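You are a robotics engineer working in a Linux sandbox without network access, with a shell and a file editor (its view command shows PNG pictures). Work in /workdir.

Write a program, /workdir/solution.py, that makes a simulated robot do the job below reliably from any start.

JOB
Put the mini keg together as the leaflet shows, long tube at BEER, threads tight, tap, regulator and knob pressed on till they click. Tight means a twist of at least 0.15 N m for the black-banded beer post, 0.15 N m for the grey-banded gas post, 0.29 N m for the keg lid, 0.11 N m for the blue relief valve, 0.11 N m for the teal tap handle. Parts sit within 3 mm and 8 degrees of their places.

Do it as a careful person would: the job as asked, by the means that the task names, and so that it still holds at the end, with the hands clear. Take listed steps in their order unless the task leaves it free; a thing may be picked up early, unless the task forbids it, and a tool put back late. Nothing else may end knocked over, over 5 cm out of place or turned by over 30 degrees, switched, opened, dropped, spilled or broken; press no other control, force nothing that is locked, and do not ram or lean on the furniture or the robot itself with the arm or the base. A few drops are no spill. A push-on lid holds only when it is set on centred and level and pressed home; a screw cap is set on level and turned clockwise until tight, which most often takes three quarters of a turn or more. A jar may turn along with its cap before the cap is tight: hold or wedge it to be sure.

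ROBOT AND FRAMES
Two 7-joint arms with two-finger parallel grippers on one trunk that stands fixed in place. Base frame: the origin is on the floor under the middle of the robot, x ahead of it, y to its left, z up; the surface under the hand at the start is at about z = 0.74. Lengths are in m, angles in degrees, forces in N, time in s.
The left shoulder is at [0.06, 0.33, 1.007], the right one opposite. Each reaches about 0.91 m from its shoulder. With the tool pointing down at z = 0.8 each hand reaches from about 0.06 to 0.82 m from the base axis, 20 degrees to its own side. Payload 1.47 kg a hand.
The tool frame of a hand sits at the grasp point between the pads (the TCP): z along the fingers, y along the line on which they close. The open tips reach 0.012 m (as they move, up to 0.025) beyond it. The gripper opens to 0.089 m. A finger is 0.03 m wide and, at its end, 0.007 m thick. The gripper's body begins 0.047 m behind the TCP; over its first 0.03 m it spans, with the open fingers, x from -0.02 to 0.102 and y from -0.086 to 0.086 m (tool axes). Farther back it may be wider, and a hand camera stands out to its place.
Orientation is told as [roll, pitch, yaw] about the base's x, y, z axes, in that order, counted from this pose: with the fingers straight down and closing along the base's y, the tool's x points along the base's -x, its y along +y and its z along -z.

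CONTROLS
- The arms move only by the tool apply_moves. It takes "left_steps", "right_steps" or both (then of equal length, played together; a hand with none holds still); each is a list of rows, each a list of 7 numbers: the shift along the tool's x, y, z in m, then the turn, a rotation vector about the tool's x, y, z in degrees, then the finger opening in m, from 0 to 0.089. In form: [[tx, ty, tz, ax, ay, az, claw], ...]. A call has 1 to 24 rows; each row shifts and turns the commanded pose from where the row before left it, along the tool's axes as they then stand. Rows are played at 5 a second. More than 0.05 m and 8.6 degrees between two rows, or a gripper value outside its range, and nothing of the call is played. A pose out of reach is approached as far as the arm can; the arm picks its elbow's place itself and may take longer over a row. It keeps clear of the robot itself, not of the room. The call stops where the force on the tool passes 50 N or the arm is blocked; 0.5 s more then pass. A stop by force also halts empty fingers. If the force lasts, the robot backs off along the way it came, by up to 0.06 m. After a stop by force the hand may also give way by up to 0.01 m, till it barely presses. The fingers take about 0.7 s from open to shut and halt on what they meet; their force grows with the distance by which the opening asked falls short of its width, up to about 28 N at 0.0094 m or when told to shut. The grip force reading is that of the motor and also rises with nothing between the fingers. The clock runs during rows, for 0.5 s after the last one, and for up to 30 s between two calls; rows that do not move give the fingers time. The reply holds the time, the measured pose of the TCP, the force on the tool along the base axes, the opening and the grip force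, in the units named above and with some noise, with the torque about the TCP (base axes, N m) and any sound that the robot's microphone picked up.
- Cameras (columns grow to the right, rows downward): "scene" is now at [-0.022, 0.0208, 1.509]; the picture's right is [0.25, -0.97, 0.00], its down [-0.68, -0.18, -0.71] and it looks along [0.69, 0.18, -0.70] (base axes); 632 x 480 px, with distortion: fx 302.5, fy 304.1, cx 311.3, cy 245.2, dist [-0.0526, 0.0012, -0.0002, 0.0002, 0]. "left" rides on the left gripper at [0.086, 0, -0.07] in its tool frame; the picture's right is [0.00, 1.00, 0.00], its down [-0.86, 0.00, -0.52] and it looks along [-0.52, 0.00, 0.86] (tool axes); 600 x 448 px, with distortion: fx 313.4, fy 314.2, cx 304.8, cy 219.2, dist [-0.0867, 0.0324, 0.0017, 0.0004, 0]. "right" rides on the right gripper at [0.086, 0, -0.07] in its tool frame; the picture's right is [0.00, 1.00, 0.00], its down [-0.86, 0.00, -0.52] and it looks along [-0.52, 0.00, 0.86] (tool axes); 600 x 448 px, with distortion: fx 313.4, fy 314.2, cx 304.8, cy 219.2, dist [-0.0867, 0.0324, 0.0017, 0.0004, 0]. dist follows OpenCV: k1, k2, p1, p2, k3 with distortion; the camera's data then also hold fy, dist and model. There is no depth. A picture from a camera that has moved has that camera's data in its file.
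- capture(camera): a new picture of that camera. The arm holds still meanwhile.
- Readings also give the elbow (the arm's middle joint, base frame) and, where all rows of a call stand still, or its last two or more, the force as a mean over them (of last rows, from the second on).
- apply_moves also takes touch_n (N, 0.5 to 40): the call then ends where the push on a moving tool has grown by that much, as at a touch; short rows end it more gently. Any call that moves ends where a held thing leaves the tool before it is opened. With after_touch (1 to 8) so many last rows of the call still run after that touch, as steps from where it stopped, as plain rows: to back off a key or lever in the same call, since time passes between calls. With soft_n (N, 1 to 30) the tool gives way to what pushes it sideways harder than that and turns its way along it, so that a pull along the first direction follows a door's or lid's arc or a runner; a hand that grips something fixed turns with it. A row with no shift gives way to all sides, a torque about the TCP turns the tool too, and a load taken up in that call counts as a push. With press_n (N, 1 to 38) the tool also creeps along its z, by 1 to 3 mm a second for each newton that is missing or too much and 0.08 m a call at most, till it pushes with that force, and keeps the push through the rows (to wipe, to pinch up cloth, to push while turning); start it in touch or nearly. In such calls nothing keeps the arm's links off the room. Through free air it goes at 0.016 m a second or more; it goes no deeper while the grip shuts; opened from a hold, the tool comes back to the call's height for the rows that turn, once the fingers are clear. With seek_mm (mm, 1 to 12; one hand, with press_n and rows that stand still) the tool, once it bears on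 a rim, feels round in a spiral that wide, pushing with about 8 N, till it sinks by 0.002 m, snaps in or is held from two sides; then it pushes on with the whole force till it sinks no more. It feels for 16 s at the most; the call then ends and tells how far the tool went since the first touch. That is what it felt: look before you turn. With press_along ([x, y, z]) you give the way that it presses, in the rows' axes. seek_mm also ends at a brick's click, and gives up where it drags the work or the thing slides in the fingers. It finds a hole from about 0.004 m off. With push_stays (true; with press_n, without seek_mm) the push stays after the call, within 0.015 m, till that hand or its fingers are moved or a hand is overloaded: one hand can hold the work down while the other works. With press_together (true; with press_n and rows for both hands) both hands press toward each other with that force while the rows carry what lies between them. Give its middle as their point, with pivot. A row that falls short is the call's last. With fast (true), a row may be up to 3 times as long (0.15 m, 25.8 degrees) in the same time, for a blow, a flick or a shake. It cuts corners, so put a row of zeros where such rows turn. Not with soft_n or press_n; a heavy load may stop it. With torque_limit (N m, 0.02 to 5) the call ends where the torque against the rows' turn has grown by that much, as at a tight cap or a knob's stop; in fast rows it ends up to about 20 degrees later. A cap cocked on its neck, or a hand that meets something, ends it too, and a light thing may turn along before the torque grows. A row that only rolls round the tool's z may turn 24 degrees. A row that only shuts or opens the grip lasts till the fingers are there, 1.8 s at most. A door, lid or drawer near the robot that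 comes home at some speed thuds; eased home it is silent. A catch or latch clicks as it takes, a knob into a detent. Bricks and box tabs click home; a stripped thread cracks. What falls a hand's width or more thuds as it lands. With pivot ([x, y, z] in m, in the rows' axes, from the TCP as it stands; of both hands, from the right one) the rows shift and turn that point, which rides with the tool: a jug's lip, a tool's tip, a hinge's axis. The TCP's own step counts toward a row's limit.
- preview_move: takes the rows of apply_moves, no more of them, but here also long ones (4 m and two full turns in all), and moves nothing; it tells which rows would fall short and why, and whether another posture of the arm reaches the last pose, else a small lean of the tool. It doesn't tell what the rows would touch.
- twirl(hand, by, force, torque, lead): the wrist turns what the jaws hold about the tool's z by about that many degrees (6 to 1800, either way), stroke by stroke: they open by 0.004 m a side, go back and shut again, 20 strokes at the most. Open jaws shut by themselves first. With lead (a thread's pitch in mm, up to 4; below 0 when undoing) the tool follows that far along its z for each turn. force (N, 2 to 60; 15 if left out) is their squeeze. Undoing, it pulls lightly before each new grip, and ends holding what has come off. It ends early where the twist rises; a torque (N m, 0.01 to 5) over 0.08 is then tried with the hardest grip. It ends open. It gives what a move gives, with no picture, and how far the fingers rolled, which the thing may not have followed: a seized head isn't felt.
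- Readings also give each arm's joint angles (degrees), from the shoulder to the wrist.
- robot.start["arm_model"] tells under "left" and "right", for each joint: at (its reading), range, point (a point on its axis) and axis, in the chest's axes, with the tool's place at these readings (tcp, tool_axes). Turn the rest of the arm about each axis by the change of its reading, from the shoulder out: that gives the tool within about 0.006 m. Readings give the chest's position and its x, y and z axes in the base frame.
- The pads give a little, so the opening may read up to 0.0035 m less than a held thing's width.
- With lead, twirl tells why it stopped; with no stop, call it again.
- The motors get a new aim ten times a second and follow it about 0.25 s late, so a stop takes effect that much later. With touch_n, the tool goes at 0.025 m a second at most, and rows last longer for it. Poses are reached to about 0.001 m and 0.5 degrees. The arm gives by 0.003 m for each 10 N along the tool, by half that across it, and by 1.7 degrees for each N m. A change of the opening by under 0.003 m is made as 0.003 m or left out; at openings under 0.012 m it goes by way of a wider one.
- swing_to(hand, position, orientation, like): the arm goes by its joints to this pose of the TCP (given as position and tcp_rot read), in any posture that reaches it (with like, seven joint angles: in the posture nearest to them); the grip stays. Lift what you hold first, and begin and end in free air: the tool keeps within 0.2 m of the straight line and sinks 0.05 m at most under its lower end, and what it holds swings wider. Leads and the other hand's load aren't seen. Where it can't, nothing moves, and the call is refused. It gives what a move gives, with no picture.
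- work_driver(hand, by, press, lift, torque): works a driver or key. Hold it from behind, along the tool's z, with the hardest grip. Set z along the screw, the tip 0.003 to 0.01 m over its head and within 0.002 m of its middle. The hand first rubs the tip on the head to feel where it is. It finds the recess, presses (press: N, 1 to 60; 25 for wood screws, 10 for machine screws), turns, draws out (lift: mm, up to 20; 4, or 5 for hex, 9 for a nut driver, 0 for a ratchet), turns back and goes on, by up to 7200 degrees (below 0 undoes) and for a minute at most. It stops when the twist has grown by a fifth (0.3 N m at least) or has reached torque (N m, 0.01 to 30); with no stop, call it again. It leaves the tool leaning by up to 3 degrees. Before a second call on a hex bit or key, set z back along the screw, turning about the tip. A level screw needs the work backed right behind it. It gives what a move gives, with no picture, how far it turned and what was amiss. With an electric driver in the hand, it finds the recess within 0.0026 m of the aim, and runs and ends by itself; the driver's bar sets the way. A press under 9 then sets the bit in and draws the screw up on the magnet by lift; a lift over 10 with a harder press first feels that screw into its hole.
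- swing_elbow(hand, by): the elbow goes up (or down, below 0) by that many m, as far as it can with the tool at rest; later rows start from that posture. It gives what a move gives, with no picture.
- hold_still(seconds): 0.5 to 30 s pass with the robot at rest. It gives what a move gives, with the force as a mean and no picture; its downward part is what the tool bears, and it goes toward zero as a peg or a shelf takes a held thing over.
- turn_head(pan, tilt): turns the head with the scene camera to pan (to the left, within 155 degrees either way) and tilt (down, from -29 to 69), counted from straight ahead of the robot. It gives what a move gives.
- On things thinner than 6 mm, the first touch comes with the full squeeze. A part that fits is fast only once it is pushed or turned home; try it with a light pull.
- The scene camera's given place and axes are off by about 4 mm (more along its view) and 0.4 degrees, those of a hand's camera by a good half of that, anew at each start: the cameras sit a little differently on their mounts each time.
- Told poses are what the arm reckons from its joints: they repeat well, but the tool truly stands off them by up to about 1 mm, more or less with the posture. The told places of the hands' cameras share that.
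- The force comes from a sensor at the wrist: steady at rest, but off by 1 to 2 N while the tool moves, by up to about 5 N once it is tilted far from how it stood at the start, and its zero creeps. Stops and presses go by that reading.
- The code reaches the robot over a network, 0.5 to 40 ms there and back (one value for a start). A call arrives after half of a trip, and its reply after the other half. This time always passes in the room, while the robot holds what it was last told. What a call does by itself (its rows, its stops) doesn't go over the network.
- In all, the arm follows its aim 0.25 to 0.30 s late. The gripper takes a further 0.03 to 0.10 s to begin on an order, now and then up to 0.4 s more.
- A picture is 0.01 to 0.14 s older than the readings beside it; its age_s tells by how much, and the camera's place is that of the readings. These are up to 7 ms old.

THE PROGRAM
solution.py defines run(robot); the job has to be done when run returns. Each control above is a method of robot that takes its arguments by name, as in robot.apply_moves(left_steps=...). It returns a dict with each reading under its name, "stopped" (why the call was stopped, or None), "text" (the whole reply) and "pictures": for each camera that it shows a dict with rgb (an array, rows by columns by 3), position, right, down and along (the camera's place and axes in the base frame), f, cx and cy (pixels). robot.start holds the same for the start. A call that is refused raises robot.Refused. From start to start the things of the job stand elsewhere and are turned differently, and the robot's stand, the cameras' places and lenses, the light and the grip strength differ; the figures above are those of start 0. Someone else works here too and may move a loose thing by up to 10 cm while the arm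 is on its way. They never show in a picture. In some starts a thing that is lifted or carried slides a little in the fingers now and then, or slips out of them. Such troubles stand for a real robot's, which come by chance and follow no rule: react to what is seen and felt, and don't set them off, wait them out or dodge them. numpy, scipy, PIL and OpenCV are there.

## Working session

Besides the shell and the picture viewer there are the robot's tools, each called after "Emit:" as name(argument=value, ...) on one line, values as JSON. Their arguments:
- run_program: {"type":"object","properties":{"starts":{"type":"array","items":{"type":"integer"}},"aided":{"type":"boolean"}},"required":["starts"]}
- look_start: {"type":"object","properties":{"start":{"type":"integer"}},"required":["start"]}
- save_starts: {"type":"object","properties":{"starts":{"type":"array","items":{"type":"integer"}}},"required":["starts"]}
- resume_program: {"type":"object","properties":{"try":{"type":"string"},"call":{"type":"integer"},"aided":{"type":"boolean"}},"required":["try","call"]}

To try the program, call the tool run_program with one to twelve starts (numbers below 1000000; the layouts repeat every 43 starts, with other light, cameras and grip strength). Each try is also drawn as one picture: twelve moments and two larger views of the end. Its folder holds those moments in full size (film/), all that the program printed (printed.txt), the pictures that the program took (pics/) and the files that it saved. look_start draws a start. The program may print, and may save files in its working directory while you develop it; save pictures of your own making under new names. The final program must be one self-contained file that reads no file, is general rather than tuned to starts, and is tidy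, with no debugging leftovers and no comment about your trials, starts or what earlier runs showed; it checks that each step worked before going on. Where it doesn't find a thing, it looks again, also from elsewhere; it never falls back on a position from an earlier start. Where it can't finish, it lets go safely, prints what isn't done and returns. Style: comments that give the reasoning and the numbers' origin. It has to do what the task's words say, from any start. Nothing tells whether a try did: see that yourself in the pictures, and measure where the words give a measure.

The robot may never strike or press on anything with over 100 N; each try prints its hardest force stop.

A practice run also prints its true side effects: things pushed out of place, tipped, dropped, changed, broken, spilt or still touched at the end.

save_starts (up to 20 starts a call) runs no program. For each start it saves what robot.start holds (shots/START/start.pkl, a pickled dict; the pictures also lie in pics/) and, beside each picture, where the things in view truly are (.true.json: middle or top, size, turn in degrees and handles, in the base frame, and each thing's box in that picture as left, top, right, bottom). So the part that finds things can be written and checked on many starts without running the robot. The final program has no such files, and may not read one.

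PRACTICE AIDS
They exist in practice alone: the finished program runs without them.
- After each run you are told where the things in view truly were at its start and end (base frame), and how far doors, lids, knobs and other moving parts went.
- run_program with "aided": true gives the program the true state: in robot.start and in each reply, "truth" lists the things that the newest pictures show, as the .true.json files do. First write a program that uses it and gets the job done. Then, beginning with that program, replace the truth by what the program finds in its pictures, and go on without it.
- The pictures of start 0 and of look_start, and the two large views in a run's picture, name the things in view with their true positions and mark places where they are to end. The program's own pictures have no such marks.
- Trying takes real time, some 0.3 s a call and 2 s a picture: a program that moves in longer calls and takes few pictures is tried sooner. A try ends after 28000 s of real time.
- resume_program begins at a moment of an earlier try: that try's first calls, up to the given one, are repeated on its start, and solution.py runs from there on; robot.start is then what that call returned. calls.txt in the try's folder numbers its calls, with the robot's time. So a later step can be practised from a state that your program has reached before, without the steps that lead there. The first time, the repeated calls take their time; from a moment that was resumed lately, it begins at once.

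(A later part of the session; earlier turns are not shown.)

Emit:
run_program(starts=[32,33,34,35,36,37,38,39,40,41,42], aided=false)

```text
start 32: the program ran to its end; ended at 724 s after 387 calls; force stops 0; side effects: none; picture: runs/049_start32/film.png
truly, at the start (base frame, m): long dip tube middle [0.696, 0.337, 0.82], turned -91.0 degrees; poppet middle [0.694, 0.241, 0.772], turned -91.0 degrees; short dip tube middle [0.516, 0.127, 0.759], turned 108.0 degrees; poppet middle [0.694, 0.193, 0.772], turned -91.0 degrees; lid gasket middle [0.529, 0.249, 0.743], turned -160.0 degrees; black-banded beer post middle [0.733, 0.133, 0.76], turned -165.0 degrees; black beer tap middle [0.685, -0.295, 0.772], turned -73.0 degrees; grey-banded gas post middle [0.428, -0.017, 0.76], turned -124.0 degrees; grey gas regulator middle [0.6, -0.399, 0.772], turned 81.0 degrees; keg lid middle [0.76, 0.031, 0.749], turned 129.0 degrees; blue relief valve middle [0.484, -0.175, 0.75], turned 144.0 degrees; teal tap handle middle [0.456, -0.127, 0.767], turned -119.0 degrees; yellow pressure knob middle [0.484, -0.236, 0.747], turned 126.0 degrees; mini keg middle [0.6, 0.0, 0.843], turned -90.0 degrees; tube stand middle [0.695, 0.265, 0.754], turned -91.0 degrees; valve rest middle [0.57, -0.27, 0.745], turned -90.0 degrees
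truly, at the end (base frame, m): poppet middle [0.568, 0.049, 0.921], turned -91.0 degrees; poppet middle [0.566, -0.087, 0.921], turned -95.0 degrees; lid gasket middle [0.566, -0.018, 0.903], turned -158.0 degrees; black-banded beer post middle [0.566, -0.087, 0.92], turned -137.0 degrees; black beer tap middle [0.55, -0.088, 0.959], turned -85.0 degrees; grey-banded gas post middle [0.567, 0.049, 0.92], turned -85.0 degrees; grey gas regulator middle [0.563, 0.049, 0.958], turned -85.0 degrees; keg lid middle [0.567, -0.019, 0.915], turned -152.0 degrees; blue relief valve middle [0.567, -0.019, 0.929], turned -140.0 degrees; teal tap handle middle [0.566, -0.087, 1.006], turned 74.0 degrees; yellow pressure knob middle [0.567, 0.049, 0.986], turned 130.0 degrees; blue hose plug middle [0.411, 0.598, 0.748], turned 0.0 degrees; knurled bonnet middle [0.46, -0.6, 0.75], turned 90.0 degrees; blue gas hose middle [0.445, 0.509, 0.744]; blue hose plug middle [0.479, 0.598, 0.748], turned 0.0 degrees; worn washer middle [0.46, -0.5, 0.744], turned -90.0 degrees

start 33: the program ran to its end; ended at 783 s after 419 calls; force stops 0; side effects: none; picture: runs/049_start33/film.png
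truly, at the start (base frame, m): long dip tube middle [0.618, 0.241, 0.82], turned -88.0 degrees; poppet middle [0.621, 0.145, 0.772], turned -88.0 degrees; short dip tube middle [0.706, 0.206, 0.759], turned 175.0 degrees; poppet middle [0.622, 0.097, 0.772], turned -88.0 degrees; lid gasket middle [0.413, 0.116, 0.743], turned -19.0 degrees; black-banded beer post middle [0.456, 0.303, 0.76], turned -147.0 degrees; black beer tap middle [0.639, -0.205, 0.772], turned -170.0 degrees; grey-banded gas post middle [0.324, -0.045, 0.76], turned -59.0 degrees; grey gas regulator middle [0.601, -0.382, 0.772], turned 90.0 degrees; keg lid middle [0.5, -0.207, 0.749], turned -166.0 degrees; blue relief valve middle [0.404, -0.118, 0.75], turned 94.0 degrees; teal tap handle middle [0.692, -0.129, 0.767], turned 122.0 degrees; yellow pressure knob middle [0.406, -0.211, 0.747], turned -75.0 degrees; mini keg middle [0.55, -0.05, 0.843], turned -90.0 degrees; tube stand middle [0.62, 0.169, 0.754], turned -88.0 degrees; valve rest middle [0.52, -0.32, 0.745], turned -90.0 degrees
truly, at the end (base frame, m): poppet middle [0.551, 0.017, 0.921], turned -88.0 degrees; poppet middle [0.549, -0.118, 0.921], turned -84.0 degrees; lid gasket middle [0.55, -0.05, 0.903], turned -27.0 degrees; black-banded beer post middle [0.548, -0.118, 0.92], turned -62.0 degrees; black beer tap middle [0.532, -0.118, 0.959], turned -91.0 degrees; grey-banded gas post middle [0.551, 0.018, 0.92], turned 10.0 degrees; grey gas regulator middle [0.546, 0.018, 0.958], turned -90.0 degrees; keg lid middle [0.549, -0.05, 0.915], turned -49.0 degrees; blue relief valve middle [0.549, -0.05, 0.929], turned -37.0 degrees; teal tap handle middle [0.548, -0.118, 1.006], turned -101.0 degrees; yellow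 pressure knob middle [0.551, 0.018, 0.986], turned -103.0 degrees; blue hose plug middle [0.361, 0.549, 0.748], turned 0.0 degrees; knurled bonnet middle [0.41, -0.65, 0.75], turned 90.0 degrees; worn washer middle [0.41, -0.55, 0.744], turned -90.0 degrees; blue hose plug middle [0.429, 0.549, 0.748], turned 0.0 degrees; red hose plug middle [0.476, 0.549, 0.748], turned 0.0 degrees

start 34: the program ran to its end; ended at 752 s after 420 calls; force stops 0; side effects: none; picture: runs/049_start34/film.png
truly, at the start (base frame, m): long dip tube middle [0.63, 0.312, 0.82], turned -90.0 degrees; poppet middle [0.63, 0.216, 0.772], turned -90.0 degrees; short dip tube middle [0.552, 0.299, 0.759], turned 77.0 degrees; poppet middle [0.63, 0.168, 0.772], turned -90.0 degrees; lid gasket middle [0.437, 0.238, 0.743], turned 96.0 degrees; black-banded beer post middle [0.71, -0.025, 0.76], turned -38.0 degrees; black beer tap middle [0.684, -0.15, 0.772], turned -81.0 degrees; grey-banded gas post middle [0.722, 0.198, 0.76], turned 155.0 degrees; grey gas regulator middle [0.621, -0.256, 0.772], turned 3.0 degrees; keg lid middle [0.67, -0.362, 0.749], turned -145.0 degrees; blue relief valve middle [0.572, -0.209, 0.75], turned -82.0 degrees; teal tap handle middle [0.527, -0.163, 0.767], turned -156.0 degrees; yellow pressure knob middle [0.443, -0.337, 0.747], turned 52.0 degrees; valve rest middle [0.52, -0.27, 0.745], turned -90.0 degrees; mini keg middle [0.55, 0.0, 0.843], turned -90.0 degrees; worn washer middle [0.41, -0.5, 0.744], turned -90.0 degrees
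truly, at the end (base frame, m): poppet middle [0.523, -0.085, 0.921], turned -95.0 degrees; lid gasket middle [0.528, -0.017, 0.903], turned 118.0 degrees; black-banded beer post middle [0.522, -0.085, 0.92], turned -168.0 degrees; black beer tap middle [0.506, -0.083, 0.959], turned -95.0 degrees; grey-banded gas post middle [0.533, 0.051, 0.92], turned -147.0 degrees; grey gas regulator middle [0.529, 0.051, 0.958], turned -94.0 degrees; keg lid middle [0.528, -0.017, 0.915], turned -152.0 degrees; blue relief valve middle [0.528, -0.017, 0.929], turned -8.0 degrees; teal tap handle middle [0.522, -0.085, 1.006], turned -31.0 degrees; yellow pressure knob middle [0.533, 0.051, 0.986], turned 45.0 degrees; blue hose plug middle [0.361, 0.599, 0.748], turned 0.0 degrees; knurled bonnet middle [0.41, -0.6, 0.75], turned 90.0 degrees; blue hose plug middle [0.429, 0.599, 0.748], turned 0.0 degrees; blue gas hose middle [0.395, 0.509, 0.744]; worn washer middle [0.41, -0.5, 0.744], turned -90.0 degrees; red hose plug middle [0.476, 0.599, 0.748], turned 0.0 degrees

start 35: the program ran to its end; ended at 948 s after 530 calls; force stops 0; side effects: none; picture: runs/049_start35/film.png
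truly, at the start (base frame, m): long dip tube middle [0.68, 0.294, 0.82], turned -105.0 degrees; poppet middle [0.655, 0.202, 0.772], turned -105.0 degrees; short dip tube middle [0.51, 0.164, 0.759], turned -100.0 degrees; poppet middle [0.642, 0.155, 0.772], turned -105.0 degrees; lid gasket middle [0.528, 0.293, 0.743], turned -104.0 degrees; black-banded beer post middle [0.392, -0.057, 0.76], turned -105.0 degrees; black beer tap middle [0.708, -0.132, 0.772], turned 124.0 degrees; grey-banded gas post middle [0.367, 0.111, 0.76], turned 47.0 degrees; grey gas regulator middle [0.623, -0.204, 0.772], turned -63.0 degrees; keg lid middle [0.379, -0.281, 0.749], turned -164.0 degrees; blue relief valve middle [0.605, -0.343, 0.75], turned -61.0 degrees; teal tap handle middle [0.57, -0.147, 0.767], turned 2.0 degrees; yellow pressure knob middle [0.386, -0.16, 0.747], turned 23.0 degrees; mini keg middle [0.55, 0.0, 0.843], turned -90.0 degrees; valve rest middle [0.52, -0.27, 0.745], turned -90.0 degrees
truly, at the end (base frame, m): poppet middle [0.553, 0.066, 0.921], turned -107.0 degrees; lid gasket middle [0.55, -0.001, 0.903], turned -103.0 degrees; black-banded beer post middle [0.549, -0.069, 0.92], turned 9.0 degrees; black beer tap middle [0.532, -0.068, 0.959], turned -93.0 degrees; grey-banded gas post middle [0.552, 0.067, 0.92], turned 108.0 degrees; grey gas regulator middle [0.548, 0.067, 0.958], turned -90.0 degrees; keg lid middle [0.551, -0.001, 0.915], turned -145.0 degrees; blue relief valve middle [0.551, -0.001, 0.929], turned -52.0 degrees; teal tap handle middle [0.549, -0.069, 1.006], turned 133.0 degrees; yellow pressure knob middle [0.552, 0.067, 0.986], turned 121.0 degrees; blue hose plug middle [0.361, 0.598, 0.748], turned 0.0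 degrees; knurled bonnet middle [0.41, -0.6, 0.75], turned 90.0 degrees; blue hose plug middle [0.429, 0.598, 0.748], turned 0.0 degrees; blue gas hose middle [0.395, 0.509, 0.744]; worn washer middle [0.41, -0.5, 0.744], turned -90.0 degrees; red hose plug middle [0.476, 0.598, 0.748], turned 0.0 degrees
gas post: the gas post slipped out
beer post: the beer post slipped out
beer post: the beer post slipped out
lid: the lid slipped out

start 36: the program ran to its end; ended at 752 s after 410 calls; force stops 0; side effects: none; picture: runs/049_start36/film.png
truly, at the start (base frame, m): long dip tube middle [0.656, 0.291, 0.82], turned -93.0 degrees; poppet middle [0.651, 0.195, 0.772], turned -93.0 degrees; short dip tube middle [0.75, 0.117, 0.759], turned -154.0 degrees; poppet middle [0.648, 0.147, 0.772], turned -93.0 degrees; lid gasket middle [0.422, -0.149, 0.743], turned -119.0 degrees; black-banded beer post middle [0.457, -0.01, 0.76], turned -114.0 degrees; grey-banded gas post middle [0.445, 0.292, 0.76], turned -12.0 degrees; grey gas regulator middle [0.727, -0.219, 0.772], turned 29.0 degrees; keg lid middle [0.482, -0.268, 0.749], turned 50.0 degrees; blue relief valve middle [0.408, 0.027, 0.75], turned -43.0 degrees; teal tap handle middle [0.743, -0.129, 0.767], turned 82.0 degrees; yellow pressure knob middle [0.394, -0.352, 0.747], turned 161.0 degrees; valve rest middle [0.57, -0.32, 0.745], turned -90.0 degrees; mini keg middle [0.6, -0.05, 0.843], turned -90.0 degrees; tube stand middle [0.652, 0.219, 0.754], turned -93.0 degrees; worn washer middle [0.46, -0.55, 0.744], turned -90.0 degrees
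truly, at the end (base frame, m): long dip tube middle [0.601, -0.117, 0.844], turned -106.0 degrees; poppet middle [0.6, -0.117, 0.921], turned -93.0 degrees; poppet middle [0.6, 0.018, 0.921], turned -93.0 degrees; lid gasket middle [0.6, -0.05, 0.903], turned -63.0 degrees; black-banded beer post middle [0.6, -0.118, 0.92], turned -126.0 degrees; black beer tap middle [0.584, -0.115, 0.959], turned -99.0 degrees; grey-banded gas post middle [0.6, 0.018, 0.92], turned 35.0 degrees; grey gas regulator middle [0.596, 0.019, 0.958], turned -92.0 degrees; keg lid middle [0.6, -0.05, 0.915], turned 43.0 degrees; blue relief valve middle [0.6, -0.05, 0.929], turned -38.0 degrees; teal tap handle middle [0.6, -0.118, 1.006], turned 60.0 degrees; yellow pressure knob middle [0.6, 0.018, 0.986], turned -58.0 degrees; blue hose plug middle [0.411, 0.549, 0.748], turned 0.0 degrees; knurled bonnet middle [0.46, -0.65, 0.75], turned 90.0 degrees; worn washer middle [0.46, -0.55, 0.744], turned -90.0 degrees; blue hose plug middle [0.479, 0.549, 0.748], turned 0.0 degrees

start 37: the program ran to its end; ended at 698 s after 379 calls; force stops 0; side effects: none; picture: runs/049_start37/film.png
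truly, at the start (base frame, m): long dip tube middle [0.571, 0.374, 0.82], turned -114.0 degrees; poppet middle [0.532, 0.286, 0.772], turned -114.0 degrees; short dip tube middle [0.722, 0.293, 0.759], turned 108.0 degrees; poppet middle [0.513, 0.242, 0.772], turned -114.0 degrees; lid gasket middle [0.416, 0.235, 0.743], turned -148.0 degrees; black beer tap middle [0.654, -0.104, 0.772], turned -24.0 degrees; grey-banded gas post middle [0.374, 0.004, 0.76], turned 105.0 degrees; grey gas regulator middle [0.704, -0.213, 0.772], turned -49.0 degrees; keg lid middle [0.528, -0.358, 0.749], turned -32.0 degrees; blue relief valve middle [0.737, 0.003, 0.75], turned -77.0 degrees; teal tap handle middle [0.533, -0.135, 0.767], turned 1.0 degrees; yellow pressure knob middle [0.435, -0.237, 0.747], turned -43.0 degrees; valve rest middle [0.52, -0.22, 0.745], turned -90.0 degrees; mini keg middle [0.55, 0.05, 0.843], turned -90.0 degrees; worn washer middle [0.41, -0.45, 0.744], turned -90.0 degrees; new washer middle [0.51, -0.45, 0.756], turned -90.0 degrees
truly, at the end (base frame, m): poppet middle [0.541, -0.002, 0.921], turned -112.0 degrees; lid gasket middle [0.538, 0.065, 0.903], turned -132.0 degrees; black-banded beer post middle [0.54, -0.002, 0.92], turned -112.0 degrees; black beer tap middle [0.524, -0.004, 0.959], turned -85.0 degrees; grey-banded gas post middle [0.535, 0.134, 0.92], turned 134.0 degrees; grey gas regulator middle [0.531, 0.134, 0.958], turned -89.0 degrees; keg lid middle [0.538, 0.066, 0.915], turned -40.0 degrees; blue relief valve middle [0.538, 0.066, 0.929], turned -5.0 degrees; teal tap handle middle [0.54, -0.002, 1.006], turned 28.0 degrees; yellow pressure knob middle [0.535, 0.134, 0.986], turned -110.0 degrees; knurled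 bonnet middle [0.41, -0.55, 0.75], turned 90.0 degrees; blue hose plug middle [0.361, 0.649, 0.748], turned 0.0 degrees; blue gas hose middle [0.395, 0.559, 0.744]; blue hose plug middle [0.429, 0.649, 0.748], turned 0.0 degrees; red hose plug middle [0.476, 0.649, 0.748], turned 0.0 degrees; worn washer middle [0.41, -0.45, 0.744], turned -90.0 degrees

start 38: the program ran to its end; ended at 771 s after 424 calls; force stops 0; side effects: none; picture: runs/049_start38/film.png
truly, at the start (base frame, m): long dip tube middle [0.645, 0.253, 0.82], turned -117.0 degrees; poppet middle [0.6, 0.168, 0.772], turned -117.0 degrees; short dip tube middle [0.745, 0.287, 0.759], turned 19.0 degrees; poppet middle [0.578, 0.125, 0.772], turned -117.0 degrees; lid gasket middle [0.475, 0.121, 0.743], turned 149.0 degrees; black-banded beer post middle [0.419, 0.02, 0.76], turned -15.0 degrees; black beer tap middle [0.644, -0.267, 0.772], turned -34.0 degrees; grey-banded gas post middle [0.418, -0.059, 0.76], turned 162.0 degrees; grey gas regulator middle [0.719, -0.375, 0.772], turned 58.0 degrees; keg lid middle [0.422, -0.181, 0.749], turned 106.0 degrees; blue relief valve middle [0.536, -0.411, 0.75], turned 172.0 degrees; teal tap handle middle [0.506, -0.246, 0.767], turned 164.0 degrees; yellow pressure knob middle [0.44, -0.259, 0.747], turned 94.0 degrees; mini keg middle [0.6, -0.05, 0.843], turned -90.0 degrees; tube stand middle [0.611, 0.189, 0.754], turned -117.0 degrees; valve rest middle [0.57, -0.32, 0.745], turned -90.0 degrees
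truly, at the end (base frame, m): lid gasket middle [0.599, -0.058, 0.903], turned 54.0 degrees; black-banded beer post middle [0.593, -0.126, 0.92], turned 7.0 degrees; black beer tap middle [0.577, -0.124, 0.959], turned -96.0 degrees; grey-banded gas post middle [0.604, 0.01, 0.92], turned -156.0 degrees; grey gas regulator middle [0.6, 0.01, 0.958], turned -95.0 degrees; keg lid middle [0.599, -0.058, 0.915], turned 83.0 degrees; blue relief valve middle [0.599, -0.058, 0.929], turned -175.0 degrees; teal tap handle middle [0.593, -0.126, 1.006], turned 13.0 degrees; yellow pressure knob middle [0.604, 0.01, 0.986], turned 49.0 degrees; blue hose plug middle [0.411, 0.549, 0.748], turned 0.0 degrees; knurled bonnet middle [0.46, -0.65, 0.75], turned 90.0 degrees; worn washer middle [0.46, -0.55, 0.744], turned -90.0 degrees; blue hose plug middle [0.479, 0.549, 0.748], turned 0.0 degrees; blue gas hose middle [0.445, 0.459, 0.744]; red hose plug middle [0.526, 0.549, 0.748], turned 0.0 degrees; new washer middle [0.56, -0.55, 0.756], turned -90.0 degrees
handle: the handle slipped out

start 39: the program ran to its end; ended at 848 s after 443 calls; force stops 0; side effects: none; picture: runs/049_start39/film.png
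truly, at the start (base frame, m): long dip tube middle [0.631, 0.305, 0.82], turned -91.0 degrees; poppet middle [0.63, 0.209, 0.772], turned -91.0 degrees; short dip tube middle [0.464, 0.163, 0.759], turned 52.0 degrees; poppet middle [0.629, 0.161, 0.772], turned -91.0 degrees; lid gasket middle [0.387, 0.046, 0.743], turned 158.0 degrees; black-banded beer post middle [0.715, 0.212, 0.76], turned -37.0 degrees; black beer tap middle [0.692, -0.18, 0.772], turned -120.0 degrees; grey-banded gas post middle [0.766, 0.27, 0.76], turned -138.0 degrees; grey gas regulator middle [0.696, -0.089, 0.772], turned -67.0 degrees; keg lid middle [0.429, -0.386, 0.749], turned 164.0 degrees; blue relief valve middle [0.545, -0.181, 0.75], turned 140.0 degrees; teal tap handle middle [0.39, -0.134, 0.767], turned 166.0 degrees; yellow pressure knob middle [0.415, -0.224, 0.747], turned 35.0 degrees; valve rest middle [0.52, -0.27, 0.745], turned -90.0 degrees; mini keg middle [0.55, 0.0, 0.843], turned -90.0 degrees; blue hose plug middle [0.361, 0.599, 0.748], turned 0.0 degrees
truly, at the end (base frame, m): poppet middle [0.542, 0.067, 0.921], turned -68.0 degrees; poppet middle [0.543, -0.068, 0.921], turned -93.0 degrees; lid gasket middle [0.543, 0.0, 0.903], turned 153.0 degrees; black-banded beer post middle [0.543, -0.068, 0.92], turned -68.0 degrees; black beer tap middle [0.527, -0.069, 0.959], turned -89.0 degrees; grey-banded gas post middle [0.543, 0.068, 0.92], turned -31.0 degrees; grey gas regulator middle [0.538, 0.067, 0.958], turned -88.0 degrees; keg lid middle [0.543, 0.0, 0.915], turned -173.0 degrees; blue relief valve middle [0.543, 0.0, 0.929], turned 175.0 degrees; teal tap handle middle [0.543, -0.068, 1.006], turned 156.0 degrees; yellow pressure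 knob middle [0.543, 0.068, 0.986], turned -20.0 degrees; blue hose plug middle [0.361, 0.599, 0.748], turned 0.0 degrees; knurled bonnet middle [0.41, -0.6, 0.75], turned 90.0 degrees; blue hose plug middle [0.429, 0.599, 0.748], turned 0.0 degrees; blue gas hose middle [0.395, 0.509, 0.744]; worn washer middle [0.41, -0.5, 0.744], turned -90.0 degrees
short tube: it was not found
beer post: there is no room to turn it

start 40: the program ran to its end; ended at 686 s after 375 calls; force stops 0; side effects: none; picture: runs/049_start40/film.png
truly, at the start (base frame, m): long dip tube middle [0.636, 0.318, 0.82], turned -93.0 degrees; poppet middle [0.63, 0.223, 0.772], turned -93.0 degrees; short dip tube middle [0.724, 0.185, 0.759], turned -70.0 degrees; poppet middle [0.627, 0.175, 0.772], turned -93.0 degrees; lid gasket middle [0.529, 0.368, 0.743], turned -48.0 degrees; black-banded beer post middle [0.35, 0.169, 0.76], turned -97.0 degrees; black beer tap middle [0.506, -0.157, 0.772], turned 136.0 degrees; grey-banded gas post middle [0.557, 0.233, 0.76], turned 90.0 degrees; grey gas regulator middle [0.715, -0.194, 0.772], turned 3.0 degrees; keg lid middle [0.39, -0.061, 0.749], turned 67.0 degrees; blue relief valve middle [0.41, 0.04, 0.75], turned 104.0 degrees; teal tap handle middle [0.368, -0.148, 0.767], turned 134.0 degrees; yellow pressure knob middle [0.6, -0.218, 0.747], turned 126.0 degrees; mini keg middle [0.55, 0.0, 0.843], turned -90.0 degrees; valve rest middle [0.52, -0.27, 0.745], turned -90.0 degrees; tube stand middle [0.632, 0.247, 0.754], turned -93.0 degrees
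truly, at the end (base frame, m): poppet middle [0.55, 0.069, 0.921], turned -95.0 degrees; poppet middle [0.549, -0.067, 0.921], turned -93.0 degrees; lid gasket middle [0.549, 0.002, 0.903], turned -47.0 degrees; black-banded beer post middle [0.549, -0.067, 0.92], turned -19.0 degrees; black beer tap middle [0.533, -0.067, 0.959], turned -91.0 degrees; grey-banded gas post middle [0.55, 0.069, 0.92], turned -170.0 degrees; grey gas regulator middle [0.545, 0.069, 0.958], turned -94.0 degrees; keg lid middle [0.549, 0.001, 0.915], turned -142.0 degrees; blue relief valve middle [0.549, 0.001, 0.929], turned 13.0 degrees; teal tap handle middle [0.549, -0.067, 1.006], turned 147.0 degrees; yellow pressure knob middle [0.55, 0.069, 0.986], turned 130.0 degrees; blue hose plug middle [0.361, 0.599, 0.748], turned 0.0 degrees; knurled bonnet middle [0.41, -0.6, 0.75], turned 90.0 degrees; blue hose plug middle [0.429, 0.599, 0.748], turned 0.0 degrees; blue gas hose middle [0.395, 0.509, 0.744]; worn washer middle [0.41, -0.5, 0.744], turned -90.0 degrees

start 41: the program ran to its end; ended at 944 s after 468 calls; force stops 0; side effects: none; picture: runs/049_start41/film.png
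truly, at the start (base frame, m): long dip tube middle [0.675, 0.252, 0.82], turned -101.0 degrees; poppet middle [0.657, 0.158, 0.772], turned -101.0 degrees; short dip tube middle [0.745, 0.108, 0.759], turned -52.0 degrees; poppet middle [0.647, 0.111, 0.772], turned -101.0 degrees; lid gasket middle [0.837, 0.174, 0.743], turned -24.0 degrees; black-banded beer post middle [0.573, 0.18, 0.76], turned -45.0 degrees; black beer tap middle [0.616, -0.224, 0.772], turned -30.0 degrees; grey-banded gas post middle [0.612, 0.332, 0.76], turned 53.0 degrees; grey gas regulator middle [0.69, -0.301, 0.772], turned 89.0 degrees; keg lid middle [0.407, -0.329, 0.749], turned 88.0 degrees; blue relief valve middle [0.424, 0.016, 0.75], turned 173.0 degrees; teal tap handle middle [0.485, -0.35, 0.767], turned 150.0 degrees; yellow pressure knob middle [0.634, -0.358, 0.747], turned -111.0 degrees; blue hose plug middle [0.411, 0.549, 0.748], turned 0.0 degrees; blue hose plug middle [0.479, 0.549, 0.748], turned 0.0 degrees; blue gas hose middle [0.445, 0.459, 0.744]
truly, at the end (base frame, m): poppet middle [0.602, 0.017, 0.921], turned -102.0 degrees; lid gasket middle [0.601, -0.05, 0.903], turned 24.0 degrees; black-banded beer post middle [0.6, -0.119, 0.92], turned -45.0 degrees; black beer tap middle [0.584, -0.118, 0.959], turned -92.0 degrees; grey-banded gas post middle [0.601, 0.017, 0.92], turned 68.0 degrees; grey gas regulator middle [0.597, 0.018, 0.958], turned -93.0 degrees; keg lid middle [0.601, -0.051, 0.915], turned 132.0 degrees; blue relief valve middle [0.601, -0.051, 0.929], turned -176.0 degrees; teal tap handle middle [0.6, -0.119, 1.006], turned 160.0 degrees; yellow pressure knob middle [0.601, 0.017, 0.986], turned -121.0 degrees; blue hose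 plug middle [0.411, 0.549, 0.748], turned 0.0 degrees; knurled bonnet middle [0.46, -0.65, 0.75], turned 90.0 degrees; worn washer middle [0.46, -0.55, 0.744], turned -90.0 degrees; blue hose plug middle [0.479, 0.549, 0.748], turned 0.0 degrees; blue gas hose middle [0.445, 0.459, 0.744]; red hose plug middle [0.526, 0.549, 0.748], turned 0.0 degrees
gasket: the fingers shut to 0 mm
lid: the lid slipped out

start 42: the program ran to its end; ended at 707 s after 382 calls; force stops 0; side effects: none; picture: runs/049_start42/film.png
truly, at the start (base frame, m): long dip tube middle [0.771, 0.177, 0.82], turned -120.0 degrees; poppet middle [0.723, 0.094, 0.772], turned -120.0 degrees; short dip tube middle [0.522, 0.067, 0.759], turned -104.0 degrees; poppet middle [0.699, 0.052, 0.772], turned -120.0 degrees; lid gasket middle [0.433, 0.106, 0.743], turned -65.0 degrees; black-banded beer post middle [0.56, 0.248, 0.76], turned 14.0 degrees; black beer tap middle [0.629, -0.267, 0.772], turned -16.0 degrees; grey-banded gas post middle [0.417, -0.047, 0.76], turned -20.0 degrees; grey gas regulator middle [0.779, -0.29, 0.772], turned -49.0 degrees; keg lid middle [0.439, -0.301, 0.749], turned -170.0 degrees; blue relief valve middle [0.45, -0.227, 0.75], turned 85.0 degrees; teal tap handle middle [0.746, -0.152, 0.767], turned 114.0 degrees; yellow pressure knob middle [0.634, -0.378, 0.747], turned 147.0 degrees; mini keg middle [0.6, -0.1, 0.843], turned -90.0 degrees; tube stand middle [0.735, 0.115, 0.754], turned -120.0 degrees; valve rest middle [0.57, -0.37, 0.745], turned -90.0 degrees
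truly, at the end (base frame, m): long dip tube middle [0.599, -0.165, 0.844], turned -111.0 degrees; poppet middle [0.596, -0.029, 0.921], turned -118.0 degrees; short dip tube middle [0.596, -0.029, 0.897], turned -101.0 degrees; poppet middle [0.6, -0.165, 0.921], turned -122.0 degrees; lid gasket middle [0.597, -0.098, 0.903], turned -150.0 degrees; black-banded beer post middle [0.599, -0.165, 0.92], turned 18.0 degrees; black beer tap middle [0.583, -0.166, 0.959], turned -89.0 degrees; grey-banded gas post middle [0.596, -0.029, 0.92], turned -7.0 degrees; grey gas regulator middle [0.591, -0.029, 0.958], turned -93.0 degrees; keg lid middle [0.598, -0.097, 0.915], turned -161.0 degrees; blue relief valve middle [0.598, -0.097, 0.929], turned 64.0 degrees; teal tap handle middle [0.599, -0.165, 1.006], turned 87.0 degrees; yellow pressure knob middle [0.596, -0.029, 0.986], turned 165.0 degrees; blue hose plug middle [0.411, 0.499, 0.748], turned 0.0 degrees; worn washer middle [0.46, -0.6, 0.744], turned -90.0 degrees; knurled bonnet middle [0.46, -0.7, 0.75], turned 90.0 degrees
```

```bash
cd /workdir && for s in 32 33 34 35 36 37 38 39 40 41 42; do echo "== $s"; cat runs/049_start$s/printed.txt; done; ls runs/049_start36 | head; ls src; grep -n "def " src/*.py | grep -i "tap\|press\|click\|push"
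```

```text
== 32
== 33
== 34
== 35
gas post: the gas post slipped out
beer post: the beer post slipped out
beer post: the beer post slipped out
lid: the lid slipped out
== 36
== 37
== 38
handle: the handle slipped out
== 39
short tube: it was not found
beer post: there is no room to turn it
== 40
== 41
gasket: the fingers shut to 0 mm
lid: the lid slipped out
== 42
calls.txt
film
film.png
pics
printed.txt
solution.py
a_head.py
b1_shape.py
b2_steps.py
b3_hand.py
c_view.py
d_fit.py
e_arm.py
f_plan.py
g_job.py
z_dev.py
src/e_arm.py:170:    def press(self, force, **options):
src/z_dev.py:41:def boxmid(q): return q.middle+(0 if q.nose is None else q.nose*{'tap':0.016,'regulator':0.0045}[q.kind])
src/z_dev.py:147:def after_finish(j,r,step,piece): DEV.pressed=True; note('      FINISH',step.kind,r)
```

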